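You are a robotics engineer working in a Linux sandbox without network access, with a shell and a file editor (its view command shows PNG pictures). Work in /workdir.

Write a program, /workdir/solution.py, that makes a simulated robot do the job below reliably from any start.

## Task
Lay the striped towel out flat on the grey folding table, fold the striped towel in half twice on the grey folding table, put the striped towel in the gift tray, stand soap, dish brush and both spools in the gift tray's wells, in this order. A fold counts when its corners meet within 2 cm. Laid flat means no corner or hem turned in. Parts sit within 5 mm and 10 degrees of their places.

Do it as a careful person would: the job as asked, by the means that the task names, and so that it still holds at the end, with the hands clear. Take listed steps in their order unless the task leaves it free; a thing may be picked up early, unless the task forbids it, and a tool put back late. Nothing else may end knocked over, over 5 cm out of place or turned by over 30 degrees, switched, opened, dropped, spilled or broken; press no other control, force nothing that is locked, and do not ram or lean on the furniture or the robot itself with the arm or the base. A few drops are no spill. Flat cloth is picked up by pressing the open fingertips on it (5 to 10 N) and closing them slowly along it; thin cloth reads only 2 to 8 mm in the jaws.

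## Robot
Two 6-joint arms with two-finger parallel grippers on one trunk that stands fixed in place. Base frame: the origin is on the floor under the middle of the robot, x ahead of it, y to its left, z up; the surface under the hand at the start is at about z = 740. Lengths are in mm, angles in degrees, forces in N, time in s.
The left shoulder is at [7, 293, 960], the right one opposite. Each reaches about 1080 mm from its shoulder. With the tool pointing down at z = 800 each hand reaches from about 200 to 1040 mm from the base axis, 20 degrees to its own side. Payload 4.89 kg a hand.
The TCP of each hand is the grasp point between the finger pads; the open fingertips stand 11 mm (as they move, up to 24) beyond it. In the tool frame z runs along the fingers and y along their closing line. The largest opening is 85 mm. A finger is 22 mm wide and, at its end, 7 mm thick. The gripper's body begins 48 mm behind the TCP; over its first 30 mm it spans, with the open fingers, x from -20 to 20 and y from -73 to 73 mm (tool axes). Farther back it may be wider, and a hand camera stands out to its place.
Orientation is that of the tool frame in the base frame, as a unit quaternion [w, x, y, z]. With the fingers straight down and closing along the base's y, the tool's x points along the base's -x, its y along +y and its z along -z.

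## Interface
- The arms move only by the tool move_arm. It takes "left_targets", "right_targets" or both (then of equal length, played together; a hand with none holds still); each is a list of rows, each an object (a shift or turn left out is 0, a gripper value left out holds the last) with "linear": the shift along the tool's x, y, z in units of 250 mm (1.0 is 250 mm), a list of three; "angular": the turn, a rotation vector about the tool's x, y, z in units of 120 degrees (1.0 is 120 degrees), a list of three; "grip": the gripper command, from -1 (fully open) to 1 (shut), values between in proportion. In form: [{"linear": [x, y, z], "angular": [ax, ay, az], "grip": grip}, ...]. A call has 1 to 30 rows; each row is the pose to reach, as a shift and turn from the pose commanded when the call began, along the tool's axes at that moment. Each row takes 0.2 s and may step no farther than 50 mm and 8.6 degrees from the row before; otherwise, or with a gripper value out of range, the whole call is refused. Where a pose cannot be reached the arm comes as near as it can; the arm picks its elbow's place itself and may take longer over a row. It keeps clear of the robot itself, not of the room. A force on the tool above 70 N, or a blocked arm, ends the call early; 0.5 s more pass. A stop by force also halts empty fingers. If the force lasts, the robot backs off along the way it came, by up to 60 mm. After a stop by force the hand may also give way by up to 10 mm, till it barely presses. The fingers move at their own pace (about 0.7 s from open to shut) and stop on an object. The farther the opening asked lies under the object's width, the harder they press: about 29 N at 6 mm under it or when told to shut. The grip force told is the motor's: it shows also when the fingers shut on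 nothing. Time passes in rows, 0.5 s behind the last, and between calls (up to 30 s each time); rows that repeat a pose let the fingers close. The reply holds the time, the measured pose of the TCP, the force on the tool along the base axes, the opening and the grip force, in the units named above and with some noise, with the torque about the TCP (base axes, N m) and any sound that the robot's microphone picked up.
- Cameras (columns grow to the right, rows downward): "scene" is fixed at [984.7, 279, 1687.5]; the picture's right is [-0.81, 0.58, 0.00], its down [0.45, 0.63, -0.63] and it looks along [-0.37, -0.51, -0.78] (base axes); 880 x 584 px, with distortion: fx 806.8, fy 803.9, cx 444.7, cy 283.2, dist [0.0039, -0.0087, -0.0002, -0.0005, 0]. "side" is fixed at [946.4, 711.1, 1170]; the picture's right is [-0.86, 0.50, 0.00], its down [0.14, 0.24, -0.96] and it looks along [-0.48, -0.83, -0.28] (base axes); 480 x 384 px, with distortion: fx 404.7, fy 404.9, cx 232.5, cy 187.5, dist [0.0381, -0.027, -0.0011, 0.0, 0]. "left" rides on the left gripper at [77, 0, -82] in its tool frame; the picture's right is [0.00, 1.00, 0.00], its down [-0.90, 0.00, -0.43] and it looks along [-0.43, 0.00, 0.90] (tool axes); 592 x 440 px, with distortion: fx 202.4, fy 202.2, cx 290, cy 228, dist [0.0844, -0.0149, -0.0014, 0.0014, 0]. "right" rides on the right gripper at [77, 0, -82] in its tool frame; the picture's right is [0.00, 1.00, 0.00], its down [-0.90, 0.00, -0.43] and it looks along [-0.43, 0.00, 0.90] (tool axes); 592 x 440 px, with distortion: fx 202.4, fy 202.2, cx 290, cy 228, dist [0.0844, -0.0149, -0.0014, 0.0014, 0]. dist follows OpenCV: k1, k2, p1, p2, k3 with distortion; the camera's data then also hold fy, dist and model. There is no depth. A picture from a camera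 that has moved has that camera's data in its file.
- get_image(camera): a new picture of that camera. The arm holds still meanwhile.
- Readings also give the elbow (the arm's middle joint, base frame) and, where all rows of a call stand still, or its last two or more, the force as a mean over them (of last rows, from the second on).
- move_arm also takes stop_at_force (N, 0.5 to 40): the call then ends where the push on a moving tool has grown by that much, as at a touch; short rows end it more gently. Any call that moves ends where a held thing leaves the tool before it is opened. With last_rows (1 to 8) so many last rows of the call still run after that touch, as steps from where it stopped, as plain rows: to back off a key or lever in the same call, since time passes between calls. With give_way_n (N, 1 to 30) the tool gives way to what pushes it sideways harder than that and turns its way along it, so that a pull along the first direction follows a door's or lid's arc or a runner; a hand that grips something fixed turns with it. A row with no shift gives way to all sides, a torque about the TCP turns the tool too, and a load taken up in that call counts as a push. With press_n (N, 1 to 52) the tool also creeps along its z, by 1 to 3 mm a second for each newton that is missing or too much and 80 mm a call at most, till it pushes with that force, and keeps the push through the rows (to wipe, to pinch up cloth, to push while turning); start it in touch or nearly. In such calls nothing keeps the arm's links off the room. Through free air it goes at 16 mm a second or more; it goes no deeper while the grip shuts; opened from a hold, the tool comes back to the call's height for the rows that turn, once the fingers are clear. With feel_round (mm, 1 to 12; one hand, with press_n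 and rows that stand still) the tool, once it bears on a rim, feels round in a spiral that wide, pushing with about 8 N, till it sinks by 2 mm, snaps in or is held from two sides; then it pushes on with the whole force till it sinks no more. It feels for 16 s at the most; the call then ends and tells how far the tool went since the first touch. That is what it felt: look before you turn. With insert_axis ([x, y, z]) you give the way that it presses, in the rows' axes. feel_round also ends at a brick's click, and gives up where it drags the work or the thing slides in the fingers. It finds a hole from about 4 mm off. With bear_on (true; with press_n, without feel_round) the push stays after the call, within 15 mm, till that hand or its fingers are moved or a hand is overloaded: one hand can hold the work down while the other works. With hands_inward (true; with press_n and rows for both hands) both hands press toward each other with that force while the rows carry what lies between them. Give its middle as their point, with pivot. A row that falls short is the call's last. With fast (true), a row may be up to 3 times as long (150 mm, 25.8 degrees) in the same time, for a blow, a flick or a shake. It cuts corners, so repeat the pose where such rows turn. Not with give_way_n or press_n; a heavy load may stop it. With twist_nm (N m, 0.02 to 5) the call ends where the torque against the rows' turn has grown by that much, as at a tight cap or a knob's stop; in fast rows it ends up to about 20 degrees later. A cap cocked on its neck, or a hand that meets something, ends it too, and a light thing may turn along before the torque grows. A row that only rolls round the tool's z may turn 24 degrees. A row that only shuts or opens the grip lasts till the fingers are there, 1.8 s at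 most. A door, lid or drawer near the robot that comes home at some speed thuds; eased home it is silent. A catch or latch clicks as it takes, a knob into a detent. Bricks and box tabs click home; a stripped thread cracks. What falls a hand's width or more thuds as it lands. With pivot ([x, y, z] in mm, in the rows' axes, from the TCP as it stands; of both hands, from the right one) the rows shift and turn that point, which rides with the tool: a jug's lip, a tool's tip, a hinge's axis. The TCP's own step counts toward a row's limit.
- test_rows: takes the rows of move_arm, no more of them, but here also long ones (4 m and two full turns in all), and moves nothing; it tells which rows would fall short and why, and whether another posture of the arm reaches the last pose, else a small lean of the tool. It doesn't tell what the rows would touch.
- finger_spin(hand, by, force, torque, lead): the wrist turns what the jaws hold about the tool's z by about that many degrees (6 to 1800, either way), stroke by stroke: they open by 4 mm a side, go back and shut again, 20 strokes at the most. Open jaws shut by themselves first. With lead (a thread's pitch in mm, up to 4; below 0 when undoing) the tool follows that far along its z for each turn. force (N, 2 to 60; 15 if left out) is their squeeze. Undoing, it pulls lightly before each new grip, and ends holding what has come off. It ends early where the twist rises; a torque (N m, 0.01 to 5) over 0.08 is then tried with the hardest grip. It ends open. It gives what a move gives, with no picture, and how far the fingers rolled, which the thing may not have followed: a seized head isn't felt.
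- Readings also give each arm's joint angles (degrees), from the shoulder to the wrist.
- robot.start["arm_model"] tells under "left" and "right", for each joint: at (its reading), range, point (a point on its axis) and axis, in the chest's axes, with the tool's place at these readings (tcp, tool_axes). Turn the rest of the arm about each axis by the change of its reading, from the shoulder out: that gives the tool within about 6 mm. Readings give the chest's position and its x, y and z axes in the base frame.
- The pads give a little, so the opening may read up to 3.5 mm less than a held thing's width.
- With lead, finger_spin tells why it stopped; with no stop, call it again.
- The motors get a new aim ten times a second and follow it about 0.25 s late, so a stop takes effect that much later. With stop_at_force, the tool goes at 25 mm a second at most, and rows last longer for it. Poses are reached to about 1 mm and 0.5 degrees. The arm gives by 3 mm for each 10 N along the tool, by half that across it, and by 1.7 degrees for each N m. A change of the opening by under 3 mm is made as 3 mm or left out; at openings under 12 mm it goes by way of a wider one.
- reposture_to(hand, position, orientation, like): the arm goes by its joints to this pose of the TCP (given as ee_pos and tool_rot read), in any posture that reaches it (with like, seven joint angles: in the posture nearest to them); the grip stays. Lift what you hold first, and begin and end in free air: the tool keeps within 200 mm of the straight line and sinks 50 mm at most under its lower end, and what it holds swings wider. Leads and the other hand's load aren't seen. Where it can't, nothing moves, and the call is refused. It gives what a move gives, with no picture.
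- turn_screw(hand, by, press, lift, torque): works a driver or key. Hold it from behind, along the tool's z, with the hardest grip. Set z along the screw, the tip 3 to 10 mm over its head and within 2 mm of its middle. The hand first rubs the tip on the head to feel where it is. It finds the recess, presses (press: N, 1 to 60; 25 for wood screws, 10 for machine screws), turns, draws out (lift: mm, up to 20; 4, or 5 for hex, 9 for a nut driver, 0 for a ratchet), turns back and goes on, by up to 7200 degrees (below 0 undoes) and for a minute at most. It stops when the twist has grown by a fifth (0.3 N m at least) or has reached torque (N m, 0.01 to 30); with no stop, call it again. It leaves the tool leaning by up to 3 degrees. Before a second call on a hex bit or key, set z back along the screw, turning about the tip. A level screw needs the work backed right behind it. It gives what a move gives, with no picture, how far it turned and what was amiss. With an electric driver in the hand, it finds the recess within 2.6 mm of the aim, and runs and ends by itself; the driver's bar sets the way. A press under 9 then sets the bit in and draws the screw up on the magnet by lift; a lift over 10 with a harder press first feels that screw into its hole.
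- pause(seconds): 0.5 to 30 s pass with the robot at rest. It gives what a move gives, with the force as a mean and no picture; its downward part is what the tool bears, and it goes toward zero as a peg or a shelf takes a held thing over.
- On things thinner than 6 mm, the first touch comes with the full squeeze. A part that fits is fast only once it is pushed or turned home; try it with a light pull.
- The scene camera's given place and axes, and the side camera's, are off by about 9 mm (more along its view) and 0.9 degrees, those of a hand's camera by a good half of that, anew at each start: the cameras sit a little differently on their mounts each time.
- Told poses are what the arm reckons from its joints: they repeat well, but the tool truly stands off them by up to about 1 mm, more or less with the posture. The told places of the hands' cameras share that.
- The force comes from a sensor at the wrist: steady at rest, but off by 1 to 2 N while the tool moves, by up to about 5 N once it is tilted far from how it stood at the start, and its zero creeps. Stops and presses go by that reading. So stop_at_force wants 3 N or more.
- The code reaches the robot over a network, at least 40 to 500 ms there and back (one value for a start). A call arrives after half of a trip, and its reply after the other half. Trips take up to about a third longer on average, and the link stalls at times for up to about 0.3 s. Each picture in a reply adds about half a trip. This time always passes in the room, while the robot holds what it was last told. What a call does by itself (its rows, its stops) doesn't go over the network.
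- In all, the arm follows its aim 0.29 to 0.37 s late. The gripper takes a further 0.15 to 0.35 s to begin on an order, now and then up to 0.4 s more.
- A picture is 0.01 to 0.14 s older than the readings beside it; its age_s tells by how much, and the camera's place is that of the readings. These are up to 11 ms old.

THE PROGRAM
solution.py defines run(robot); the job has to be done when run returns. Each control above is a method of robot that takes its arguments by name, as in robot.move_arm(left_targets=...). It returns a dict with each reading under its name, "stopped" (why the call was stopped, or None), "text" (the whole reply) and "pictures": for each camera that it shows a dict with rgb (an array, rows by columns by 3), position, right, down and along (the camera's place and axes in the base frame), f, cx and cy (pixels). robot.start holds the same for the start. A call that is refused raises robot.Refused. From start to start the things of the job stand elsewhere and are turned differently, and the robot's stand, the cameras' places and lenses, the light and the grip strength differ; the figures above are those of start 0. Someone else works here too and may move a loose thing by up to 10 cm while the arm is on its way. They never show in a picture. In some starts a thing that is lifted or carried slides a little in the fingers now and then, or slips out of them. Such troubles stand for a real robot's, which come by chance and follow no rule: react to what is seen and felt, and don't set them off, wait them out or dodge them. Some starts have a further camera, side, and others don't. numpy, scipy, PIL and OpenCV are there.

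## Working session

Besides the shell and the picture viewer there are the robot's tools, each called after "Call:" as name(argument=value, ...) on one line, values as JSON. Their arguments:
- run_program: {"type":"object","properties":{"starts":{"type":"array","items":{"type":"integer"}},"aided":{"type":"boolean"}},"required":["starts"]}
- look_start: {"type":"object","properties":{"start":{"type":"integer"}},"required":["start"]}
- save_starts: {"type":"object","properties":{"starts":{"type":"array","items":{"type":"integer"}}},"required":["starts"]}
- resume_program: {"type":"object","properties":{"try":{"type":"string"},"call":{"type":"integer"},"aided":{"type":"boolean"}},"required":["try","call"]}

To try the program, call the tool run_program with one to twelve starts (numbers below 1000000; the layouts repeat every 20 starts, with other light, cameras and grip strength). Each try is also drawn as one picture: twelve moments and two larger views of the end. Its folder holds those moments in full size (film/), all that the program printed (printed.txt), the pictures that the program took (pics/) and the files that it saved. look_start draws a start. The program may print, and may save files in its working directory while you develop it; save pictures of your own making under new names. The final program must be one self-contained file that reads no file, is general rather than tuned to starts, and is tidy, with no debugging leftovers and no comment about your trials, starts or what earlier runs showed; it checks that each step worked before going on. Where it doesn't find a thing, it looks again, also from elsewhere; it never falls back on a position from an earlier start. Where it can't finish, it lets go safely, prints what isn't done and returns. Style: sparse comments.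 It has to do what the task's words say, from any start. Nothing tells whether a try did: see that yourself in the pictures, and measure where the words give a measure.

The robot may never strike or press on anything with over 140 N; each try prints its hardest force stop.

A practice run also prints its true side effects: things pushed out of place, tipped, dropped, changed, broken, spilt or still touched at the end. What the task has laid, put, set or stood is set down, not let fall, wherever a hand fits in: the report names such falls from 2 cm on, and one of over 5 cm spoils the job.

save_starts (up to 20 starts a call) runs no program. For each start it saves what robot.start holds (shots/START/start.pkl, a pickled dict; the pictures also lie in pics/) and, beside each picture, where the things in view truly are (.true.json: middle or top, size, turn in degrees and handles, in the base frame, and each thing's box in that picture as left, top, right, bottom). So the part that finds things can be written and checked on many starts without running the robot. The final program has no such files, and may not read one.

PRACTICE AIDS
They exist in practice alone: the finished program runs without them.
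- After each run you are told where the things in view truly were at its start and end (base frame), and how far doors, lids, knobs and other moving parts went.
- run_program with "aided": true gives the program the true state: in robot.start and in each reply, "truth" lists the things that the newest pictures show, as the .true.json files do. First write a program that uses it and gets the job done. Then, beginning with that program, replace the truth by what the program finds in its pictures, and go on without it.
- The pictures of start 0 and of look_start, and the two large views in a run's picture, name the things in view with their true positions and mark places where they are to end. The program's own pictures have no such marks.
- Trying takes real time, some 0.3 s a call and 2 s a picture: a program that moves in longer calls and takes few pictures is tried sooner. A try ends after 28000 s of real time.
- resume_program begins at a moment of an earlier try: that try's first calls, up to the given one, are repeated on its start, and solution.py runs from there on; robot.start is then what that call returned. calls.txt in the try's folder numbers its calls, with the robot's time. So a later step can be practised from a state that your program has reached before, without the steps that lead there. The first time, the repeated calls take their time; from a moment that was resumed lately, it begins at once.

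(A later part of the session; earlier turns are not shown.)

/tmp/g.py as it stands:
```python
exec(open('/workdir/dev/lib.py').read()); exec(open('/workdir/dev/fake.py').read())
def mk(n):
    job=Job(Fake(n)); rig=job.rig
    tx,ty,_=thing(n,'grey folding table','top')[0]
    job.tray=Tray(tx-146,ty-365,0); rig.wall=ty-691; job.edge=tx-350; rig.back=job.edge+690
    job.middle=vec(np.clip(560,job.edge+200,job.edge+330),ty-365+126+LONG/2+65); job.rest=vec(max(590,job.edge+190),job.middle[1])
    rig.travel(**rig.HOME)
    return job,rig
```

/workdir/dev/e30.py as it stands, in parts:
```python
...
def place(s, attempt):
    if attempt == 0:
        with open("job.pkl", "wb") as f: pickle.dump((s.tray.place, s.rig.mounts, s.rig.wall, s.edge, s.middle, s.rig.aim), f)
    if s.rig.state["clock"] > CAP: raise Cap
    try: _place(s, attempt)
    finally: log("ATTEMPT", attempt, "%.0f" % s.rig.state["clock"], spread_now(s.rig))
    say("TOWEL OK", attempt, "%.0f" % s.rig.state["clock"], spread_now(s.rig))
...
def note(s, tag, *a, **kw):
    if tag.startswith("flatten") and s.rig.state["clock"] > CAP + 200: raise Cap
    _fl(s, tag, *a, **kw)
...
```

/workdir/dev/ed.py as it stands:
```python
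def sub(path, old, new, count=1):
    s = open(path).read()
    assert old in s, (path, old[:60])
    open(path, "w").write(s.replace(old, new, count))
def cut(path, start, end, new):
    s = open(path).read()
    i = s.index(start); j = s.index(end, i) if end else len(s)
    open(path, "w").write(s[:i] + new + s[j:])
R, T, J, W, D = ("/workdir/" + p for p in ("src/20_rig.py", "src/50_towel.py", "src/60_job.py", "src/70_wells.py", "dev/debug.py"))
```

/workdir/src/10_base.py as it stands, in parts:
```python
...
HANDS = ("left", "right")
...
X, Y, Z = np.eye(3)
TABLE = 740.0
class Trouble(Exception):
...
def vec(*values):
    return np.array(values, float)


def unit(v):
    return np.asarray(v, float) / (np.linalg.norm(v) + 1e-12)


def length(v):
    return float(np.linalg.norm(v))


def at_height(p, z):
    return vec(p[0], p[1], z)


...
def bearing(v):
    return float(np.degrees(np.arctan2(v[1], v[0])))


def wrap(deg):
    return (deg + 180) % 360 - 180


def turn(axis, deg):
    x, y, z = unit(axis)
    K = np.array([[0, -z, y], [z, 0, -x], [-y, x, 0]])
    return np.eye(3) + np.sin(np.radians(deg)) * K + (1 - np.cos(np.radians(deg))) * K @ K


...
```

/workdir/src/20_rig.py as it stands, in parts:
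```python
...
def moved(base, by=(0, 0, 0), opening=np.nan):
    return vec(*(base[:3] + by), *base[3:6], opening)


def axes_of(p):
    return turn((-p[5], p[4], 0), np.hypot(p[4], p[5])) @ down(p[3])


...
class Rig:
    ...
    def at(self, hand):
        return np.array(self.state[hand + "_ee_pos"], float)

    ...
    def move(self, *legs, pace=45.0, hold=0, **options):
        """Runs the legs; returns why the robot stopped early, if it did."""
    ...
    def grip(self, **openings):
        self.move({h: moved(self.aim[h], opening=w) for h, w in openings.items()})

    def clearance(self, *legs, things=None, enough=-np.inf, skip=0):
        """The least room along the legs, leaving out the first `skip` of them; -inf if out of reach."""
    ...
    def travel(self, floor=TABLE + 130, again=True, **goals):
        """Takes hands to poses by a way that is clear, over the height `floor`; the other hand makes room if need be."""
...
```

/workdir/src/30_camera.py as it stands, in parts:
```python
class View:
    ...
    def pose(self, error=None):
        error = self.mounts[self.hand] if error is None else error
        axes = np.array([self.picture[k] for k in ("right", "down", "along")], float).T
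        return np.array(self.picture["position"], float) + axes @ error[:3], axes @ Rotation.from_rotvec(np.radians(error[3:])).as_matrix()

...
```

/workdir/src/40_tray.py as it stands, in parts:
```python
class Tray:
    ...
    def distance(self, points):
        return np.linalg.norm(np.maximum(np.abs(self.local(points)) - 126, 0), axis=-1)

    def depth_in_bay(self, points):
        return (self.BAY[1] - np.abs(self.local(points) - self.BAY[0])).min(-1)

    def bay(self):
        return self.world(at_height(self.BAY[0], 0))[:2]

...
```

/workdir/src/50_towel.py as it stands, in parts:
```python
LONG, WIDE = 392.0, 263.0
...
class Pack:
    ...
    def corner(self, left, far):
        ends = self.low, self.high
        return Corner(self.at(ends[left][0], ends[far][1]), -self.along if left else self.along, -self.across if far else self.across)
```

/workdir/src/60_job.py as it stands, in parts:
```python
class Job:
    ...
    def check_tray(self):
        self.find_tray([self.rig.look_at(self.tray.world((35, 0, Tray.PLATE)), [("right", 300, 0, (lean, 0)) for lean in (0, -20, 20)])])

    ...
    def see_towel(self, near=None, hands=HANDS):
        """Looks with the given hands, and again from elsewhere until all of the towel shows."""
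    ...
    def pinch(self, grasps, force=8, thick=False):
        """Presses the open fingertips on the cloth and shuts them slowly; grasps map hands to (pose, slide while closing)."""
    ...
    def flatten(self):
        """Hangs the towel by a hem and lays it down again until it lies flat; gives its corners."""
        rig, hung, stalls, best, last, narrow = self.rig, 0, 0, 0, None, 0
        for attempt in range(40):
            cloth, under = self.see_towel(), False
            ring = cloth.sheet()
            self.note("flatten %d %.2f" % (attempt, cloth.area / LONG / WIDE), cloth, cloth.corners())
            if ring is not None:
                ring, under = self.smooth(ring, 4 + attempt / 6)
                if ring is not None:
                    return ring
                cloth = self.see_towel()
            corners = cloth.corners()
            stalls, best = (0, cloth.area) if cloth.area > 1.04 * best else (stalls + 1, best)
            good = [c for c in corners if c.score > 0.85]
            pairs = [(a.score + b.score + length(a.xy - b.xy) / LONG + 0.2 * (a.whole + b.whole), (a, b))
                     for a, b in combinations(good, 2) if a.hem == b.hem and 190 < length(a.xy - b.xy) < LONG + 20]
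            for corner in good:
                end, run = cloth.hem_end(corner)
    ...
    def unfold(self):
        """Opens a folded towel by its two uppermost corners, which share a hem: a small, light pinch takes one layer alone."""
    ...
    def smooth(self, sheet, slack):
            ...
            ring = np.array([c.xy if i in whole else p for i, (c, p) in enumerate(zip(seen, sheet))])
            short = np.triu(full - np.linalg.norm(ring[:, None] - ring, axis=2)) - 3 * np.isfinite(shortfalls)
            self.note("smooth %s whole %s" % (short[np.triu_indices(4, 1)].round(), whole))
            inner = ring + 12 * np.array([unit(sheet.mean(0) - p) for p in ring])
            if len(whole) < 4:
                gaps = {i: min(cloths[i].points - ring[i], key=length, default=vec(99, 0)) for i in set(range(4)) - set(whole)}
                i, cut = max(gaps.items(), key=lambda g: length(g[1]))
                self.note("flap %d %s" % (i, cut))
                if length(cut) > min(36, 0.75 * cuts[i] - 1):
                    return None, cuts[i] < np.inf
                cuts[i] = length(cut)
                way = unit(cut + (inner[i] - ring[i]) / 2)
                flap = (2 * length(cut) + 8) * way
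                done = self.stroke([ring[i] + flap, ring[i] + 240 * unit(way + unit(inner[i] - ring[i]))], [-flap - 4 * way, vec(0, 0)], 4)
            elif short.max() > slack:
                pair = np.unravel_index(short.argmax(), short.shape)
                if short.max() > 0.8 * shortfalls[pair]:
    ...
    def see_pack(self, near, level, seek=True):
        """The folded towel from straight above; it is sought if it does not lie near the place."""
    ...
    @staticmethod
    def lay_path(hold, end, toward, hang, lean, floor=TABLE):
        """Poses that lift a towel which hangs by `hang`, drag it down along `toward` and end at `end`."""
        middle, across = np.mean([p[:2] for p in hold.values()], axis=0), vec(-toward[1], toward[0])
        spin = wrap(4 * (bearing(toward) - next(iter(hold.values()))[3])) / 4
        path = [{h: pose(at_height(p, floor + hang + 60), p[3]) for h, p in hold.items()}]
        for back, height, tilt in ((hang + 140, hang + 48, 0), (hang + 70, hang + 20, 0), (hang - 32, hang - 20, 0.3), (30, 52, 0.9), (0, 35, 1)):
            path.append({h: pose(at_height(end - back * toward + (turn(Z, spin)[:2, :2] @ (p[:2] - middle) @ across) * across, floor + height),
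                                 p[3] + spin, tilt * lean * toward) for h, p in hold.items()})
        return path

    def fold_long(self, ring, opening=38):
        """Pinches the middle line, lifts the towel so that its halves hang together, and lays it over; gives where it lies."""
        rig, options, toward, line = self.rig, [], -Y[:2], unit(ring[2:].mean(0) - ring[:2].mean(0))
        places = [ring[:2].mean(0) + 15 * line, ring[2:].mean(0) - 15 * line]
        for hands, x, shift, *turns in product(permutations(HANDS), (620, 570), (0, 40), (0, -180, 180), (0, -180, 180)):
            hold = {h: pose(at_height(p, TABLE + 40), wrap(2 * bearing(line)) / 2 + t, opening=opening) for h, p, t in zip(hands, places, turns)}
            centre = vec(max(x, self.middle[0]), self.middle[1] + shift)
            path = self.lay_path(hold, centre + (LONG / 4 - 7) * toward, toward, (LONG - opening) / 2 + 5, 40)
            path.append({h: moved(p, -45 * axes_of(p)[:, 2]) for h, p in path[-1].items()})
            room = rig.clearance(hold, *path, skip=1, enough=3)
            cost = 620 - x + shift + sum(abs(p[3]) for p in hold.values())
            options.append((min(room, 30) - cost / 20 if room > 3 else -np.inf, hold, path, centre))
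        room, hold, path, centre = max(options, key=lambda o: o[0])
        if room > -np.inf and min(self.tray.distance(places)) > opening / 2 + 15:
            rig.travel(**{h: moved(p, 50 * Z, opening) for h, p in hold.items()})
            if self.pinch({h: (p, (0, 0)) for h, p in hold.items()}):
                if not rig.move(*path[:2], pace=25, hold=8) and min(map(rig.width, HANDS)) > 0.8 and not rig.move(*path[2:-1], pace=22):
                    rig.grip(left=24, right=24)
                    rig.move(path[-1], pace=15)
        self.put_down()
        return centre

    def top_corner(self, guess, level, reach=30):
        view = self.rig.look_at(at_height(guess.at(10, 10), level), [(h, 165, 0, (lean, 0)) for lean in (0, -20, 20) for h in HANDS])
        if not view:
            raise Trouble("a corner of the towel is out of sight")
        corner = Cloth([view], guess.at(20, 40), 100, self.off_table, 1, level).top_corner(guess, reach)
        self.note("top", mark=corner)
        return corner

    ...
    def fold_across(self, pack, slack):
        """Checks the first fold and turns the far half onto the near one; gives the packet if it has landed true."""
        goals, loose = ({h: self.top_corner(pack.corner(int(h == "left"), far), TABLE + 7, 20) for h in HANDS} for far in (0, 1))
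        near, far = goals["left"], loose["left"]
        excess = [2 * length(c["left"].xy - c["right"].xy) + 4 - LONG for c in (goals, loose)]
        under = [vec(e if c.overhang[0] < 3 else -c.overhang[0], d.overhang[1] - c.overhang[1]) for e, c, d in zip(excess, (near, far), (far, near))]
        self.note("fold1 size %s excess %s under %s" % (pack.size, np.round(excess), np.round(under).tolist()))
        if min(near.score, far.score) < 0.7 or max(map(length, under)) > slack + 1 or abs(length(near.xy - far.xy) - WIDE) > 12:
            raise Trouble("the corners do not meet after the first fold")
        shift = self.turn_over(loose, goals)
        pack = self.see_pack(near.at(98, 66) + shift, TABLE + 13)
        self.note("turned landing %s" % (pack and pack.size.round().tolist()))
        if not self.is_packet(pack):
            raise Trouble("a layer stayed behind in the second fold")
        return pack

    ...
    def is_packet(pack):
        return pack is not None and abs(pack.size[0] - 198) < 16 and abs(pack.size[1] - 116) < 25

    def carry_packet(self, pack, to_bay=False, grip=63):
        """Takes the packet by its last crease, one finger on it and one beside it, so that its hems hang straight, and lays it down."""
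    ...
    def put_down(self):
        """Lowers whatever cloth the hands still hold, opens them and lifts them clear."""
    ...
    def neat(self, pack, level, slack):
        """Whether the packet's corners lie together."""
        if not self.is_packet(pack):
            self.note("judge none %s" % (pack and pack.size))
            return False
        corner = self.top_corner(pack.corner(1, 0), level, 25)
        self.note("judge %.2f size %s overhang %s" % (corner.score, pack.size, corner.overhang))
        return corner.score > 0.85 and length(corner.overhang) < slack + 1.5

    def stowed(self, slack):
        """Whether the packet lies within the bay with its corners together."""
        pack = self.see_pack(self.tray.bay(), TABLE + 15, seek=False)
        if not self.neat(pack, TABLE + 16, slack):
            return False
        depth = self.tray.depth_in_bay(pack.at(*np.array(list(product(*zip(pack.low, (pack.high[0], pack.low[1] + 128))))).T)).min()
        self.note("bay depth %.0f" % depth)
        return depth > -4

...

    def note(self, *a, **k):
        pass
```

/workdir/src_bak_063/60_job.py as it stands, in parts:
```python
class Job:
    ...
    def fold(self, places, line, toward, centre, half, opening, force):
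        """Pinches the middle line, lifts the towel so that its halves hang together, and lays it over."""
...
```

```bash
cd /workdir && grep -ln "carry_packet\|rehang\|stow" dev/e*.py; for f in dev/e19.py dev/e20.py dev/e21.py; do echo "== $f"; cut -c1-200 $f | head -24; done; for r in 072 076 078; do python3 dev/f5.py $r 2>&1 | grep -v " F1 " | cut -c1-120; done | head -90
```

```text
dev/e14.py
dev/e20.py
dev/e23.py
dev/e24.py
dev/e25.py
dev/e26.py
dev/e27.py
dev/e9.py
== dev/e19.py
def run(robot):
    kw = [dict(w=22, face=2), dict(w=26, face=-4), dict(w=18, face=4)][variant(3)]; say(kw, time.strftime("%X"))
    lab = Lab(robot); lab.focus = lab.pack.middle - (40, 0)
    step1(lab, **kw); step2(lab, **kw)
    say("real %.0f" % (time.time() - lab.t0))
== dev/e20.py
def run(robot):
    lab = Lab(robot); job = lab.job; lab.focus = lab.pack.middle - (50, 0); job.drags = (25, 5)
    pack = job.fold_across(lab.pack); lab.show("F2"); say("ok", bool(pack), "%.0f" % lab.rig.state["clock"]); lab.top("F2")
    pack = pack or job.see_pack(lab.focus, TABLE + 10); say("CALLS see calls.txt", lab.rig.state["clock"], "crease", pack.crease())
    job.stow(pack); lab.show("stowed"); lab.focus = job.tray.bay(); lab.top("bay", hand="right")
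    say("real %.0f" % (time.time() - lab.t0))
== dev/e21.py
def jaws(lab, tag, hand="left", k=2.6):
    rig = lab.rig; v = rig.look(hand); uv = v.project(rig.at(hand) + rig.axes(hand) @ vec(11, 0, 24))
    keep(cv2.warpAffine(bgr(v.rgb), np.array([[k, 0, 190 - k * uv[0]], [0, k, 150 - k * uv[1]]]), (380, 300), flags=cv2.INTER_CUBIC), tag)
def trial(lab, c, face, w, lean, inset, force):
    job, rig = lab.job, lab.rig
    c = job.top_corner(c, TABLE + 5, 25)
    p = pose(at_height(c.at(inset, face + w / 2), TABLE + 40), bearing(c.along), -lean * c.inward, w)
    rig.travel(TABLE + 80, right=moved(p, 25 * Z, w))
    job.pinch({"right": (p, (0, 0))}, force, True); w1 = rig.width("right"); low = rig.aim["right"].copy()
    r = rig.move({"right": moved(low, at_height(25 * c.inward, 70))}, pace=18, hold=2); tag = "f%d w%d l%.1f i%d %dN: %.1f %.1f" % (face, w, lean, inset, force, w1, rig.width("right")); say(tag, r); j
    rig.move({"right": moved(low, at_height(-10 * c.inward, 10))}, pace=18); rig.move({"right": moved(low, at_height(-24 * c.inward, 8), 40)}); rig.move({"right": moved(rig.aim["right"], 60 * Z)})
V = [(-4, 44, 2.5, 12, 8), (3, 42, 0, 14, 8), (-4, 34, 3, 12, 8), (3, 32, 0, 19, 6)]
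def run(robot):
    lab = Lab(robot); k = variant(4)
    a, b = V[k], V[(k + 1) % 4]
    trial(lab, lab.pack.corner(0, 1), *a); trial(lab, lab.pack.corner(0, 0), *b); trial(lab, lab.pack.corner(0, 1), *a); trial(lab, lab.pack.corner(0, 0), *b)
    say("real %.0f" % (time.time() - lab.t0))

      land  [[3,-1,1],[153,-73,1],[1,-10,20]] P [1.5] [11,-118,-259] fl [1.5] zB 33 
      land  [[2,-1,2],[61,-32,22],[-6,-8,11]] 
      land  [[7,5,1],[153,-92,10],[16,7,19]] P [1.9] [13,-106,-243] fl [1.9] zB 56 
      land  [[8,6,1],[34,4,21],[11,8,15]] 
      land  [[-3,-6,2],[165,-96,1],[163,-93,3]] P [0] [4,-100,-99] P [2] [4,-102,-104] fl [2] zB 1 
      land  [[-3,-5,2],[163,-76,1],[12,6,18]] P [6.5] [-13,-116,-272] 
      land  [[3,-2,1],[162,-90,1],[6,-7,16]] P [0] [7,-105,-255] P [0] [7,-112,-255] P [0] [7,-117,-255] P [0] [20,-108,
      land  [[-4,-1,1],[158,-86,1],[5,-2,19]] P [1.9] [9,-98,-256] fl [1.9] zB 59 
      land  [[-4,-2,1],[12,1,18],[-4,-1,13]] 
      land  [[4,3,1],[190,-115,2],[9,1,22]] P [0] [12,-73,-248] P [0] [12,-66,-248] P [0] [12,-72,-248] P [2] [12,-81,-2
      land  [[4,2,1],[13,9,17],[4,3,9]] bay depth 7 size [194.9 118.2] overhang [ 1.2 10 ] 
      land  [[12,-20,1],[50,0,12],[12,2,29]] 

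      land [[-6,0.97],[-4,0.97]] [[3,-2,1],[52,-6,11],[37,-7,28]] 
       0.96 [192.9 116.6] [1.8 9.5] [[8,-4,1],[10,-5,9],[-2,-5,5]] 
       0.94 [194 109.6] [1.9 9.3] [[10,-3,6],[11,-4,15],[-2,-6,11]] bay depth 9 
      land [[1,0.97],[-2,0.96]] [[1,-3,1],[56,-3,12],[39,-3,30]] 
       0.96 [194 122.5] [ 0.6 13.4] [[3,-2,1],[11,-1,14],[-1,-1,6]] 
       0.94 [194.3 121.5] [-0.5 14.6] [[1,-3,6],[12,0,17],[-1,-1,12]] bay depth 13 
      land [[-3,0.94],[-8,0.94]] [[2,-4,2],[58,-2,13],[50,-2,20]] 
       0.97 [196.9 118 ] [ 0 10.9] [[2,-6,2],[13,5,9],[0,1,6]] 
       none [197.2 99 ] [[1,-5,6],[11,6,13],[-1,0,11]] 
      land [[6,0.91],[-7,0.94]] [[-5,-5,1],[38,-5,18],[40,0,24]] 
       0.86 [203.5 126.7] [ 0.8 30 ] [[-9,-8,2],[34,-1,20],[1,2,7]] 
      land [[-3,0.95],[-4,0.94]] [[0,0,1],[47,-4,17],[56,-3,17]] 
       0.96 [195 114.7] [ 0.2 10.9] [[1,-2,1],[1,-4,12],[16,2,7]] 
       0.92 [195.8 111.9] [-0.3 10.3] [[1,-1,6],[1,-4,16],[14,1,12]] bay depth 18 
      land [[-6,0.97],[-7,0.82]] [[5,6,2],[208,-94,1],[55,8,9]] 
       0.85 [199.2 116.4] [ 1.2 23.8] [[5,1,5],[24,-111,1],[58,-5,10]] 
      land [[-9,0.84],[-4,0.92]] [[3,-1,1],[165,-77,1],[45,-5,21]] 
       0.94 [190.4 115.7] [ 1 -1] [[3,0,1],[77,-70,1],[2,-3,4]] 
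       0.93 [191.9 116.3] [ 0.9 -1.5] [[3,-1,6],[85,-67,9],[2,-3,9]] bay depth 13 
      land [[-5,0.96],[-6,0.95]] [[6,-1,1],[57,-8,16],[2,-6,17]] 
       0.87 [191.7 114.9] [ 0.3 11.4] [[6,-1,1],[12,-4,18],[2,-5,14]] 
       none [192.5 99.8] [[2,-3,6],[13,-3,20],[1,-8,20]] 
      land [[-3,0.98],[-5,0.86]] [[-3,-6,1],[198,-101,1],[46,4,13]] 
       0.84 [200.1 123.7] [ 2.5 21.5] [[-2,2,1],[35,-105,1],[49,-3,9]] 
      land [[-7,0.91],[-7,0.94]] [[-3,1,4],[165,-101,7],[47,6,17]] 
       0.96 [194.6 128.5] [ 0.6 -1 ] [[-4,-1,3],[109,-100,1],[-2,6,7]] 
       0.92 [192.3 121.9] [ 3.1 -2.1] [[1,4,8],[104,-92,6],[1,-1,15]] bay depth 12 
      land [[5,0.93],[1,0.93]] [[-8,-6,1],[16,-10,26],[-8,-4,12]] 
       0.75 [195.2 122.9] [ 0.3 20.4] [[1,-2,1],[26,-5,21],[-1,-5,11]] 
      land [[-5,0.81],[-2,0.94]] [[-2,-3,2],[160,-102,1],[46,0,17]] 
       0.94 [195 116.6] [0 1.7] [[-1,-2,2],[79,-96,1],[-2,2,5]] 
       0.96 [194.8 117.4] [0.8 1.1] [[0,0,6],[69,-99,6],[-1,2,10]] bay depth 14 
      land [[-9,0.96],[-2,0.91]] [[13,35,1],[122,-95,13],[45,18,16]] 
       0.73 [207.7 123.8] [26.2 2.5] [[14,34,1],[90,-98,4],[-1,19,7]] 
      land [[6,0.97],[-7,0.94]] [[4,-2,2],[24,-5,21],[4,1,16]] 
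       0.82 [192.9 117.5] [ 0.8 10.3] [[4,0,2],[20,-1,19],[7,1,19]] 
       0.82 [191.9 117.8] [ 1.2 10.1] [[2,-2,6],[19,-5,24],[6,-2,22]] bay depth 16 
      land [[14,0.87],[20,0.68]] [[-8,-5,1],[24,-21,22],[27,-3,28]] 
       none [202.3 132.4] [[-13,-9,5],[27,-12,21],[2,-7,15]] 

      land [[[-1,0.86],[-9,0.94]],[189,150]] [[6,0,1],[160,-80,1],[59,-2,8]] 
      land [[[1,0.92],[1,0.95]],[192,122]] [[-2,-4,2],[60,-23,37],[42,0,18]] 
       0.96 [193.5 122.6] [-0.4 13.6] [[1,-4,2],[14,-3,9],[0,-2,8]] 
       0.96 [193.9 124.7] [ 0.7 12.7] [[1,-3,7],[12,-3,14],[0,-1,13]] bay depth 16 
      land [[[6,0.72],[-1,0.93]],[194,120]] [[-1,-29,1],[83,-31,12],[49,-13,26]] 
       0.88 [195.2 120.5] [1.8 5.1] [[-1,-33,1],[86,-33,15],[-2,-10,15]] 
       0.55 [194 119.8] [10.5 7.7] [[-8,-10,6],[23,-13,18],[1,-15,25]] 
      land [[[5,0.92],[-1,0.9]],[195,120]] [[1,4,1],[57,4,15],[48,6,16]] 
       0.97 [199.2 124 ] [-0.5 13.1] [[-2,1,2],[9,8,9],[-4,4,6]] 
       0.96 [196 123] [ 0.1 11.9] [[-1,1,7],[9,7,13],[-3,2,12]] bay depth 16 
      land [[[-5,0.82],[-5,0.93]],[191,146]] [[4,-4,1],[156,-71,2],[49,-3,24]] 
      land [[[-8,0.46],[-12,0.65]],[191,105]] [[8,1,1],[79,-33,10],[68,-2,13]] 
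       0.79 [194.1 125.5] [30 13.6] [[1,-6,1],[1,-31,19],[-14,-5,4]] 
      land [[[-18,0.92],[-16,0.79]],[191,99]] [[2,-2,1],[70,-2,12],[47,0,18]] 
       0.93 [196 113.4] [ 2.1 10.7] [[-1,-5,1],[-2,-4,11],[-17,-10,4]] 
       0.96 [195.1 113.5] [0.4 7.8] [[1,-5,6],[-3,-5,17],[-15,-13,10]] bay depth 16 
      land [[[2,0.95],[-2,0.96]],[192,119]] [[1,-24,1],[41,3,23],[65,-52,16]] 
       0.80 [190.4 127.3] [ 0.2 -24.3] [[1,-26,1],[-1,-4,11],[52,-57,25]] 
      land [[[3,0.94],[-6,0.92]],[194,123]] [[-6,-4,1],[55,-3,16],[43,2,13]] 
       none [196 141] [[-7,-2,1],[25,7,7],[-1,-1,4]] 
      land [[[-3,0.7],[-22,0.84]],[189,110]] [[0,-2,1],[80,-11,9],[58,1,10]] 
       0.64 [194.7 116.9] [29.8 10.4] [[3,2,1],[16,-4,11],[2,-5,14]] 
      land [[[14,0.9],[1,0.93]],[196,136]] [[5,7,1],[49,2,19],[49,7,20]] 
       0.68 [199.9 136.9] [ -0.5 -20.9] [[9,10,2],[43,12,19],[9,10,4]] 
      land [[[-31,0.76],[-8,0.97]],[190,97]] [[0,1,1],[68,0,15],[37,1,18]] 
       0.98 [192.2 117 ] [-0.8 10.5] [[0,-3,1],[-5,1,8],[-19,-5,4]] 
       0.96 [192.5 120.6] [-0.8 10.1] [[-8,-2,6],[-3,2,14],[-16,-3,9]] bay depth 13 
      land [[[-7,0.93],[3,0.57]],[188,166]] [[2,1,1],[177,-62,1],[68,-3,7]] 
      land [[[13,0.57],[24,0.57]],[190,109]] [[10,1,1],[77,2,10],[70,5,12]] 
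       0.96 [201.3 130.2] [-1.1 17 ] [[-7,-9,1],[14,9,9],[-1,6,3]] 
      land [[[3,0.94],[-10,0.95]],[191,117]] [[5,-1,2],[66,2,10],[55,5,15]] 
       0.97 [195.4 119.2] [-0.5 15.3] [[2,-2,3],[21,9,5],[6,7,4]] 
       0.98 [195.1 117.2] [-0.6 10.6] [[2,-2,8],[13,10,12],[1,5,12]] bay depth 17 
      land [[[-24,0.78],[-24,0.76]],[192,105]] [[1,-1,1],[75,-5,11],[61,-3,13]] 
       0.88 [189.4 113.1] [1.2 3.4] [[0,-2,1],[3,-5,12],[-2,-2,5]] 
       0.92 [194.4 116.1] [-0.2 9.9] [[-1,-2,6],[14,4,15],[-2,-2,8]] bay depth 6 
```

```bash
cd /workdir && grep "TOWEL" runs/083_start269/log.txt | awk '{t=$2+0; if (t>=975 && t<1480) print}' | grep -v "span\|pair" | sed 's/open.*sides/ /; s/TOWEL //' | cut -c1-175; grep -n "look\|smooth" runs/083_start269/log.txt | awk -F'[: ]+' '/look/{printf "%s ",$4} /smooth/{print $3}' | tail -22 | cut -c1-80
```

```text
979s flatten 11 0.99 [[443, 329, 751], [450, -50, 757], [702, -57, 741], [680, 302, 753]]   [379. 253. 360. 239.] diag [465. 420.]
986s smooth [ 3. 10.  3.  3. -3.  3.] whole [0, 2] [[443, 329, 751], [450, -50, 757], [702, -57, 741], [680, 302, 753]]   [379. 253. 360. 239.] diag [465. 420.]
986s flap 1 [-17.4 -17.4] [[443, 329, 751], [450, -50, 757], [702, -57, 741], [680, 302, 753]]   [379. 253. 360. 239.] diag [465. 420.]
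1006s smooth [43. 32. -3. 10.  8.  0.] whole [0, 1, 2] [[461, 331, 751], [470, -41, 757], [726, -24, 741], [707, 320, 758]]   [372. 257. 345. 246.] diag [443. 432.]
1006s flap 3 [ 9.2 15.6] [[461, 331, 751], [470, -41, 757], [726, -24, 741], [707, 320, 758]]   [372. 257. 345. 246.] diag [443. 432.]
1026s smooth [18. 34.  5.  7.  6. 22.] whole [0, 1, 2, 3] [[436, 307, 750], [448, -62, 755], [700, -45, 741], [684, 321, 758]]   [369. 253. 367. 249.] diag [440. 450.]
1043s smooth [  5.  -5. -11. -11.  -3.   5.] whole [0, 2] [[425, 321, 747], [454, -60, 757], [713, -62, 741], [680, 315, 759]]   [382. 260. 379. 255.] diag [479. 438.]
1043s flap 1 [-11.6  -8.9] [[425, 321, 747], [454, -60, 757], [713, -62, 741], [680, 315, 759]]   [382. 260. 379. 255.] diag [479. 438.]
1063s smooth [ 30.  16. -14.  12.   6.   0.] whole [0, 1, 2] [[447, 327, 747], [467, -53, 758], [725, -37, 741], [692, 321, 758]]   [381. 259. 360. 245.] diag [458. 436.]
1063s flap 3 [15.7 11.1] [[447, 327, 747], [467, -53, 758], [725, -37, 741], [692, 321, 758]]   [381. 259. 360. 245.] diag [458. 436.]
1100s flatten 12 0.80 [[703, 300, 752], [725, -36, 754], [542, -88, 746], [526, 299, 741]]   [337. 190. 387. 177.] diag [420. 390.]
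1136s flatten 13 0.99 [[696, 331, 741], [696, -41, 741], [454, -75, 747], [463, 298, 741]]   [372. 244. 373. 235.] diag [473. 411.]
1143s smooth [-2.  3.  1.  1. -5. -2.] whole [1, 3] [[696, 331, 741], [696, -41, 741], [454, -75, 747], [463, 298, 741]]   [372. 244. 373. 235.] diag [473. 411.]
1143s flap 2 [ 13.  -17.4] [[696, 331, 741], [696, -41, 741], [454, -75, 747], [463, 298, 741]]   [372. 244. 373. 235.] diag [473. 411.]
1163s smooth [11.  3.  1.  1. 17. 11.] whole [1, 3] [[675, 336, 741], [679, -37, 741], [432, -45, 748], [443, 309, 741]]   [373. 247. 354. 234.] diag [452. 419.]
1163s flap 2 [ 20.9 -20.2] [[675, 336, 741], [679, -37, 741], [432, -45, 748], [443, 309, 741]]   [373. 247. 354. 234.] diag [452. 419.]
1204s flatten 14 0.80 [[537, 333, 750], [540, -42, 755], [708, -44, 748], [716, 264, 743]]   [375. 168. 308. 192.] diag [414. 353.]
1241s flatten 15 1.00 [[450, 322, 751], [460, -60, 756], [716, -67, 741], [697, 317, 751]]   [382. 257. 385. 247.] diag [471. 445.]
1249s smooth [ 3.  8.  0.  0. -3.  3.] whole [0, 2] [[450, 322, 751], [460, -60, 756], [716, -67, 741], [697, 317, 751]]   [382. 257. 385. 247.] diag [471. 445.]
1249s flap 3 [5.4 6.8] [[450, 322, 751], [460, -60, 756], [716, -67, 741], [697, 317, 751]]   [382. 257. 385. 247.] diag [471. 445.]
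1270s smooth [ 0. 19. 10. -1. 17. 35.] whole [0, 2, 3] [[435, 304, 750], [452, -56, 756], [698, -71, 741], [687, 311, 751]]   [360. 247. 382. 252.] diag [458. 436.]
1270s flap 1 [-6.7 -6.5] [[435, 304, 750], [452, -56, 756], [698, -71, 741], [687, 311, 751]]   [360. 247. 382. 252.] diag [458. 436.]
1290s smooth [ 6. 23.  2.  7.  6. 21.] whole [0, 1, 2, 3] [[454, 315, 750], [463, -59, 756], [716, -55, 741], [704, 328, 751]]   [374. 253. 383. 250.] diag [453. 456.]
1308s smooth [ 1. -6. -9.  0. -2. -1.] whole [0, 1, 2] [[447, 326, 747], [468, -57, 757], [725, -66, 741], [705, 324, 751]]   [384. 258. 391. 258.] diag [481. 449.]
1308s flap 3 [11.  10.2] [[447, 326, 747], [468, -57, 757], [725, -66, 741], [705, 324, 751]]   [384. 258. 391. 258.] diag [481. 449.]
1345s flatten 16 0.84 [[636, 339, 741], [656, -52, 741], [462, -50, 768], [460, 279, 750]]   [392. 196. 329. 186.] diag [427. 385.]
1384s flatten 17 0.99 [[728, 336, 741], [698, -38, 741], [455, -47, 747], [475, 336, 741]]   [375. 243. 384. 253.] diag [470. 435.]
1393s smooth [-3.  5.  0. 12.  0.  1.] whole [1, 2, 3] [[728, 336, 741], [698, -38, 741], [455, -47, 747], [475, 336, 741]]   [375. 243. 384. 253.] diag [470. 435.]
1393s flap 0 [-19.3  14.2] [[728, 336, 741], [698, -38, 741], [455, -47, 747], [475, 336, 741]]   [375. 243. 384. 253.] diag [470. 435.]
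1414s smooth [31. 28. 32.  7. 22.  2.] whole [0, 1, 2, 3] [[742, 315, 741], [719, -50, 741], [486, -54, 747], [484, 330, 741]]   [366. 233. 384. 258.] diag [449. 447.]
1433s smooth [26. 16. -0.  6. 11. -1.] whole [0, 1, 2, 3] [[742, 315, 741], [733, -52, 741], [473, -58, 745], [484, 330, 741]]   [367. 260. 388. 258.] diag [460. 456.]
1449s smooth [-4.  8.  1.  7. -2.  1.] whole [0, 1, 2, 3] [[740, 334, 741], [733, -61, 741], [474, -57, 746], [484, 330, 741]]   [395. 259. 387. 256.] diag [473. 464.]
1466s smooth [-3. -3. -3.  1.  0. -1.] whole [0, 1, 2, 3] [[743, 328, 741], [736, -66, 741], [474, -58, 745], [481, 334, 741]]   [394. 262. 392. 262.] diag [471. 474.]
1475s edges [-0. -2. -2. -4. -3. -3. -2. -0.  1.] [-8. -9. -9. -6.] [[743, 328, 741], [736, -66, 741], [474, -58, 745], [481, 334, 741]]   [394. 262. 392. 262.] diag [471. 474
0 1 2 3 4 5 6 7 8 9 10 11 12 13 14 15 16 17 18 19 20 21 22 23 24 25 154s
26 27 28 29 170s
30 31 32 33 34 35 36 37 38 39 40 41 42 43 44 45 46 47 48 49 50 51 52 53 54 55 56
101 102 103 104 1006s
105 106 107 108 1026s
109 110 111 112 1043s
113 114 115 116 1063s
117 118 119 120 121 122 123 124 125 126 127 128 1143s
129 130 131 132 1163s
133 134 135 136 137 138 139 140 141 142 143 144 1249s
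145 146 147 148 1270s
149 150 151 152 1290s
153 154 155 156 1308s
157 158 159 160 161 162 163 164 165 166 167 168 169 170 1393s
171 172 173 174 1414s
175 176 177 178 1433s
179 180 181 182 1449s
183 184 185 186 1466s
187 188 189 190 191 192 193 194 195 196 197 198 199 
```

```bash
cd /workdir && cat dev/dry.py | cut -c1-220 | head -40; grep -n -A8 "def lay_path" src_bak_076/60_job.py | tail -5 | cut -c1-200; cat > /tmp/g2.py <<'E'
exec(open('/tmp/g.py').read())
job,rig=mk(3)
for h,x in (('right',523),('right',490),('left',755),('left',720)):
  for y,z in ((356,970),(286,942),(131,982),(300,970)):
    print(h,x,y,z,[ (l, rig.clearance({h:pose((x,y,z),0,l)},skip=1)>-np.inf) for l in ((0,0),(0,-8),(0,-16),(0,-24),(-6,0),(-12,0))])
E
python3 /tmp/g2.py | sed 's/np.//g; s/True_/Y/g; s/False_/-/g; s/True/Y/g; s/False/-/g'
```

```text
import sys, os, time
for n in map(int, sys.argv[1:]):
    os.makedirs(f'/tmp/dry/start{n}', exist_ok=True); os.chdir(f'/tmp/dry/start{n}'); os.system('rm -f *')
    G = {}
    exec(compile(open('/workdir/solution.py').read(), 'solution.py', 'exec'), G); exec(open('/workdir/dev/fake.py').read(), G)
    t = time.time(); r = G['Fake'](n); G['run'](r); print('start', n, 'clock', round(r.s['clock']), 'cpu', round(time.time() - t, 1))
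384-        path = [{h: pose(at_height(p, floor + hang + 60), p[3]) for h, p in hold.items()}]
385-        for back, height, tilt in ((hang + drag + 35, hang + 55, 0), (hang + drag - 55, hang + 10, 0.2), (30, 52, 0.9), (0, 35, 1)):
386-            path.append({h: pose(at_height(end - back * toward + (turn(Z, spin)[:2, :2] @ (p[:2] - middle) @ across) * across, floor + height),
387-                                 p[3] + spin, tilt * lean * toward) for h, p in hold.items()})
388-        return path
right 523 356 970 [((0, 0), -), ((0, -8), Y), ((0, -16), Y), ((0, -24), Y), ((-6, 0), -), ((-12, 0), Y)]
right 523 286 942 [((0, 0), Y), ((0, -8), Y), ((0, -16), Y), ((0, -24), Y), ((-6, 0), Y), ((-12, 0), Y)]
right 523 131 982 [((0, 0), Y), ((0, -8), Y), ((0, -16), Y), ((0, -24), Y), ((-6, 0), Y), ((-12, 0), Y)]
right 523 300 970 [((0, 0), Y), ((0, -8), Y), ((0, -16), Y), ((0, -24), Y), ((-6, 0), Y), ((-12, 0), Y)]
right 490 356 970 [((0, 0), -), ((0, -8), Y), ((0, -16), Y), ((0, -24), Y), ((-6, 0), Y), ((-12, 0), Y)]
right 490 286 942 [((0, 0), Y), ((0, -8), Y), ((0, -16), Y), ((0, -24), Y), ((-6, 0), Y), ((-12, 0), Y)]
right 490 131 982 [((0, 0), Y), ((0, -8), Y), ((0, -16), Y), ((0, -24), Y), ((-6, 0), Y), ((-12, 0), Y)]
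right 490 300 970 [((0, 0), Y), ((0, -8), Y), ((0, -16), Y), ((0, -24), Y), ((-6, 0), Y), ((-12, 0), Y)]
left 755 356 970 [((0, 0), Y), ((0, -8), Y), ((0, -16), Y), ((0, -24), Y), ((-6, 0), Y), ((-12, 0), Y)]
left 755 286 942 [((0, 0), Y), ((0, -8), Y), ((0, -16), Y), ((0, -24), Y), ((-6, 0), Y), ((-12, 0), Y)]
left 755 131 982 [((0, 0), Y), ((0, -8), Y), ((0, -16), Y), ((0, -24), Y), ((-6, 0), Y), ((-12, 0), Y)]
left 755 300 970 [((0, 0), Y), ((0, -8), Y), ((0, -16), Y), ((0, -24), Y), ((-6, 0), Y), ((-12, 0), Y)]
left 720 356 970 [((0, 0), Y), ((0, -8), Y), ((0, -16), Y), ((0, -24), Y), ((-6, 0), Y), ((-12, 0), Y)]
left 720 286 942 [((0, 0), Y), ((0, -8), Y), ((0, -16), Y), ((0, -24), Y), ((-6, 0), Y), ((-12, 0), Y)]
left 720 131 982 [((0, 0), Y), ((0, -8), Y), ((0, -16), Y), ((0, -24), Y), ((-6, 0), Y), ((-12, 0), Y)]
left 720 300 970 [((0, 0), Y), ((0, -8), Y), ((0, -16), Y), ((0, -24), Y), ((-6, 0), Y), ((-12, 0), Y)]
```

```bash
cd /workdir && python3 - <<'E'
exec(open('/workdir/dev/ed.py').read())
cut(J,"    def fold_long(self, ring, opening=38):","    def top_corner(self, guess",'''    def plan_fold(self, ring, opening=38):
        """The grasps on the middle line, the path that lays the halves over and where they will lie; None if there is no room."""
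        toward, line = -Y[:2], unit(ring[2:].mean(0) - ring[:2].mean(0))
        places = [ring[:2].mean(0) + 15 * line, ring[2:].mean(0) - 15 * line]
        if min(self.tray.distance(places)) < opening / 2 + 15:
            return None
        for turns, need, tilt, (x, shift), hands in product((((0, 0),), list(product((0, -180, 180), repeat=2))), (20, 3), (0, 0.25, 0.5),
                                                           ((620, 0), (620, 40), (570, 0), (570, 40)), permutations(HANDS)):
            for turned in turns:
                hold = {h: pose(at_height(p, TABLE + 40), wrap(2 * bearing(line)) / 2 + t, opening=opening) for h, p, t in zip(hands, places, turned)}
                centre = vec(max(x, self.middle[0]), self.middle[1] + shift)
                path = self.lay_path(hold, centre + (LONG / 4 - 7) * toward, toward, (LONG - opening) / 2 + 5, 40, least=tilt)
                path.append({h: moved(p, -45 * axes_of(p)[:, 2]) for h, p in path[-1].items()})
                if self.rig.clearance(hold, *path, skip=1, enough=need) > need:
                    return hold, path, centre

    def fold_long(self, hold, path, centre):
        """Pinches the middle line, lifts the towel so that its halves hang together, and lays it over; gives how it lies."""
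        rig = self.rig
        rig.travel(**{h: moved(p, 50 * Z, p[6]) for h, p in hold.items()})
        if self.pinch({h: (p, (0, 0)) for h, p in hold.items()}):
            if not rig.move(*path[:2], pace=25, hold=8) and min(map(rig.width, HANDS)) > 0.8 and not rig.move(*path[2:-1], pace=22):
                rig.grip(left=24, right=24)
                rig.move(path[-1], pace=15)
        self.put_down()
        pack = self.see_pack(centre, TABLE + 5)
        if not pack or np.abs(pack.size - (LONG / 2, WIDE)).max() > 25:
            raise Trouble("the first fold is uneven")
        return pack

''')
sub(J,"def lay_path(hold, end, toward, hang, lean, floor=TABLE):","def lay_path(hold, end, toward, hang, lean, floor=TABLE, least=0):")
sub(J,"p[3] + spin, tilt * lean * toward)","p[3] + spin, max(tilt, least) * lean * toward)")
sub(J,'''until it lies flat; gives its corners."""''','''until it lies flat and within reach; gives the plan of the first fold."""''')
sub(J,'''                if ring is not None:
                    return ring
                cloth = self.see_towel()
''','''                plan = ring is not None and self.plan_fold(ring)
                if plan:
                    return plan
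                cloth, under = self.see_towel(), under or stalls == 1
''')
sub(J,"min(36, 0.75 * cuts[i] - 1)","min(50, 0.75 * cuts[i] - 1)")
sub(J,'''        if not self.is_packet(pack):
            raise Trouble("a layer stayed behind in the second fold")''','''        if not self.is_packet(pack) or pack.size[1] > 132:
            raise Trouble("a layer stayed behind in the second fold")''')
cut(J,"    def stowed(self, slack):","    def note(self",'''    def in_bay(self, pack):
        corners = pack.at(*np.array(list(product(*zip(pack.low, (pack.high[0], pack.low[1] + 128))))).T)
        self.note("bay depth %.0f" % self.tray.depth_in_bay(corners).min())
        return self.tray.depth_in_bay(corners).min() > -4

    def place_towel(self, attempt):
        """One go at the towel, from however it lies to the bay."""
        slack = 13 + attempt / 5
        if attempt:
            self.check_tray()
            self.unfold()
        pack = self.fold_across(self.fold_long(*self.flatten()), slack)
        for _ in range(2):
            self.carry_packet(pack)
            pack = self.see_pack(self.rest, TABLE + 10)
            if self.neat(pack, TABLE + 12, slack):
                self.check_tray()
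                self.carry_packet(pack, to_bay=True)
                pack = self.see_pack(self.tray.bay(), TABLE + 15, seek=False)
                if self.neat(pack, TABLE + 16, slack) and self.in_bay(pack):
                    return
            if not self.is_packet(pack):
                break
        raise Trouble("the towel's corners do not meet")

''')
sub(J,"length(corner.overhang) < slack + 1.5","length(corner.overhang) < slack + 0.5")
E
cat > /tmp/g3.py <<'E'
exec(open('/tmp/g.py').read())
rng=np.random.default_rng(0); done=set()
for n in range(20):
  job,rig=mk(n); key=(job.edge,job.tray.place[1])
  if key in done: continue
  done.add(key); out=[]
  for k in range(6):
    rig.travel(**rig.HOME)
    c=job.middle+(rng.uniform(-25,25,2) if k else 0); a=rng.uniform(-5,5) if k else 0
    if k==5: c=job.middle+(60,60)
    ring=c+np.array([[132,-196],[132,196],[-132,196],[-132,-196]])@turn(Z,a)[:2,:2].T
    t=time.time(); p=job.plan_fold(ring)
    out.append(p and '%s %d/%d %d l%d'%(list(p[0])[0][0],p[2][0],p[2][1]-job.middle[1],max(abs(q[3]) for q in p[0].values()),length(p[1][1]['left'][4:6]))+' %.1fs'%(time.time()-t) or 'NONE %.1fs'%(time.time()-t))
  print(n,key[0],key[1],' | '.join(out))
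E
python3 /tmp/g3.py
```

```text
0 338.0 -312.0 l 570/0 0 l0 0.2s | l 570/0 4 l0 0.2s | l 570/0 4 l0 0.2s | l 570/0 0 l0 0.2s | l 570/0 4 l0 0.2s | l 570/0 2 l0 0.2s
1 388.0 -262.0 l 620/0 0 l10 0.3s | l 620/0 0 l10 0.3s | l 620/0 4 l10 0.3s | l 620/0 1 l10 0.3s | l 620/0 4 l10 0.3s | l 620/0 1 l10 0.2s
3 438.0 -262.0 l 638/0 0 l10 0.3s | l 638/0 3 l10 0.3s | l 638/0 1 l10 0.3s | l 638/0 4 l10 0.3s | l 638/0 1 l10 0.3s | l 638/0 1 l10 0.2s
4 338.0 -262.0 l 620/0 0 l10 0.3s | l 620/0 1 l10 0.3s | l 620/0 2 l10 0.3s | l 620/0 4 l10 0.3s | l 620/0 0 l10 0.3s | l 620/0 4 l10 0.2s
7 288.0 -312.0 l 570/0 0 l0 0.2s | l 570/0 4 l0 0.2s | l 570/0 1 l0 0.2s | l 570/0 1 l0 0.2s | l 570/0 4 l0 0.2s | l 570/0 0 l0 0.2s
12 388.0 -312.0 l 588/0 0 l0 0.2s | l 588/0 4 l0 0.2s | l 588/0 2 l0 0.2s | l 588/0 2 l0 0.2s | l 588/0 2 l0 0.2s | l 588/0 2 l0 0.2s
13 388.0 -362.0 l 588/40 0 l0 0.3s | l 588/40 4 l0 0.3s | l 588/40 4 l0 0.3s | l 588/40 3 l0 0.3s | l 588/40 2 l0 0.3s | l 588/40 2 l0 0.3s
14 288.0 -262.0 l 620/0 0 l10 0.3s | l 620/0 4 l10 0.4s | l 620/0 1 l10 0.3s | l 620/0 4 l10 0.3s | l 620/0 4 l10 0.3s | l 620/0 4 l10 0.2s
16 238.0 -262.0 l 620/0 0 l10 0.3s | l 620/0 4 l10 0.3s | l 620/0 2 l10 0.3s | l 620/0 3 l10 0.3s | l 620/0 0 l10 0.3s | l 620/0 2 l10 0.2s
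```

```bash
cd /workdir && python3 - <<'E'
exec(open('/workdir/dev/ed.py').read())
cut(J,"        for turns, need, tilt, (x, shift), hands in","    def fold_long(self, hold",'''        for turns, tilt, need, x, shift, hands in product(sorted(product((0, -180, 180), repeat=2), key=length), (0, 0.25, 0.5), (20, 3),
                                                          (620, 570), (0, 40), permutations(HANDS)):
            hold = {h: pose(at_height(p, TABLE + 40), wrap(2 * bearing(line)) / 2 + t, opening=opening) for h, p, t in zip(hands, places, turns)}
            centre = vec(max(x, self.middle[0]), self.middle[1] + shift)
            path = self.lay_path(hold, centre + (LONG / 4 - 7) * toward, toward, (LONG - opening) / 2 + 5, 40, least=tilt)
            path.append({h: moved(p, -45 * axes_of(p)[:, 2]) for h, p in path[-1].items()})
            if self.rig.clearance(hold, *path, skip=1, enough=need) > need:
                return hold, path, centre

''')
E
python3 /tmp/g3.py; grep -h -B12 "fold1 size" runs/083_start26[156]/log.txt | grep -v look | grep "hold\|{}" | cut -c1-200 | head -3;  grep -A3 "'hold': 8" runs/083_start26[1456]/log.txt | cut -c1-220 | head -12
```

```text
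0 338.0 -312.0 l 570/0 0 l0 0.2s | l 570/0 4 l0 0.2s | l 570/0 4 l0 0.2s | l 570/0 0 l0 0.2s | l 570/0 4 l0 0.2s | l 570/0 2 l0 0.2s
1 388.0 -262.0 l 588/0 0 l0 0.4s | l 588/0 0 l0 0.4s | l 588/0 4 l0 0.5s | l 588/0 1 l0 0.4s | l 588/0 4 l0 0.4s | l 588/0 1 l0 0.3s
3 438.0 -262.0 l 638/0 0 l10 0.5s | l 638/0 3 l10 0.5s | l 638/0 1 l10 0.5s | l 638/0 4 l10 0.5s | l 638/0 1 l10 0.5s | l 638/0 1 l10 0.4s
4 338.0 -262.0 l 570/0 0 l0 0.4s | l 570/0 1 l0 0.4s | l 570/0 2 l0 0.4s | l 570/0 4 l0 0.4s | l 570/0 0 l0 0.4s | l 570/0 4 l0 0.3s
7 288.0 -312.0 l 570/0 0 l0 0.2s | l 570/0 4 l0 0.2s | l 570/0 1 l0 0.2s | l 570/0 1 l0 0.2s | l 570/0 4 l0 0.2s | l 570/0 0 l0 0.2s
12 388.0 -312.0 l 588/0 0 l0 0.2s | l 588/0 4 l0 0.2s | l 588/0 2 l0 0.2s | l 588/0 2 l0 0.2s | l 588/0 2 l0 0.2s | l 588/0 2 l0 0.2s
13 388.0 -362.0 l 588/40 0 l0 0.3s | l 588/40 4 l0 0.3s | l 588/40 4 l0 0.3s | l 588/40 3 l0 0.3s | l 588/40 2 l0 0.3s | l 588/40 2 l0 0.3s
14 288.0 -262.0 l 570/0 0 l0 0.4s | l 570/0 4 l0 0.4s | l 570/0 1 l0 0.4s | l 570/0 4 l0 0.4s | l 570/0 4 l0 0.4s | l 570/0 4 l0 0.3s
16 238.0 -262.0 l 570/0 0 l0 0.4s | l 570/0 4 l0 0.4s | l 570/0 2 l0 0.4s | l 570/0 3 l0 0.4s | l 570/0 0 l0 0.4s | l 570/0 2 l0 0.3s
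  [258.7|1.8s] {} None l p[524.9  43.7 828.1] y0 l[0. 0.] f[ 0.3 -1.4  0.8] w85.1
  [262.6|2.6s] {} None l p[765.8 227.7 828.3] y0 l[0. 0.] f[ 0.1 -0.5  0.7] w85.1
  [265.0|1.5s] {} None l p[770.1  50.6 828.7] y0 l[0. 0.] f[ 0.2 -1.2  0.5] w85.1
runs/083_start261/log.txt:  [236.8|22.6s] {'pace': 25, 'hold': 8} None l p[704.4 355.3 968.7] y0 l[0. 0.] f[ 0.3 -0.5  0.2] w2.5 r p[470.1 355.4 966.8] y0 l[0. 0.] f[-0.7  0.6 -0.6] w2.5
runs/083_start261/log.txt-  [241.4|33.0s] {'pace': 22} None l p[704.4  33.8 775.7] y0 l[  0. -40.] f[1.9 2.2 1.2] w2.5 r p[470.2  35.  774. ] y0 l[  0. -40.] f[ 1.7 -0.4  0.6] w2.5
runs/083_start261/log.txt-  [243.0|5.0s] {} None l p[704.3  33.9 775.6] y0 l[  0. -40.] f[1.8 2.4 1.1] w23.6 r p[469.9  33.7 775.2] y0 l[  0. -40.] f[ 1.9 -0.4  0.7] w24.3
runs/083_start261/log.txt-  [244.4|2.5s] {'pace': 15} None l p[704.4   5.8 809.8] y0 l[  0. -40.] f[2.1 3.  0.9] w23.6 r p[470.2   5.9 809.1] y0 l[  0. -40.] f[ 1.3 -0.1  0.1] w24.3
--
runs/083_start261/log.txt:  [658.6|13.9s] {'pace': 25, 'hold': 8} None l p[704.  355.7 968.9] y0 l[0. 0.] f[1.1 0.1 0.2] w2.5 r p[470.5 356.3 967.1] y0 l[0. 0.] f[-1.1  0.6 -0.9] w2.5
runs/083_start261/log.txt-  [663.2|14.4s] {'pace': 22} None l p[703.7  33.8 775.9] y0 l[  0. -40.] f[2.2 2.6 0.4] w2.5 r p[471.   34.6 773.5] y0 l[  0. -40.] f[ 1.2 -0.5  1. ] w2.5
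runs/083_start261/log.txt-  [664.8|4.0s] {} None l p[704.5  34.6 774.6] y0 l[  0. -40.] f[2.4 2.3 1.2] w23.6 r p[470.   34.3 775.3] y0 l[  0. -40.] f[ 1.3 -0.4  0.7] w23.6
runs/083_start261/log.txt-  [666.2|3.3s] {'pace': 15} None l p[704.8   4.7 809.7] y0 l[  0. -40.] f[2.  3.1 1.4] w23.6 r p[468.9   5.2 809.3] y0 l[  0. -40.] f[ 0.9 -0.8  0.3] w23.6
--
runs/083_start264/log.txt:  [473.1|16.1s] {'pace': 25, 'hold': 8} None l p[686.1 354.9 968.9] y0 l[0. 0.] f[-0.7 -0.9 -0.4] w2.3 r p[455.6 355.1 968.8] y0 l[0. 0.] f[0.7 0.3 0.8] w2.9
runs/083_start264/log.txt-  [477.9|16.7s] {'pace': 22} None l p[683.5  33.5 775. ] y0 l[  0. -40.] f[ 0.6 -1.3  1.5] w2.3 r p[456.3  33.8 774.5] y0 l[  0. -40.] f[2.9 0.9 1.6] w2.9
```

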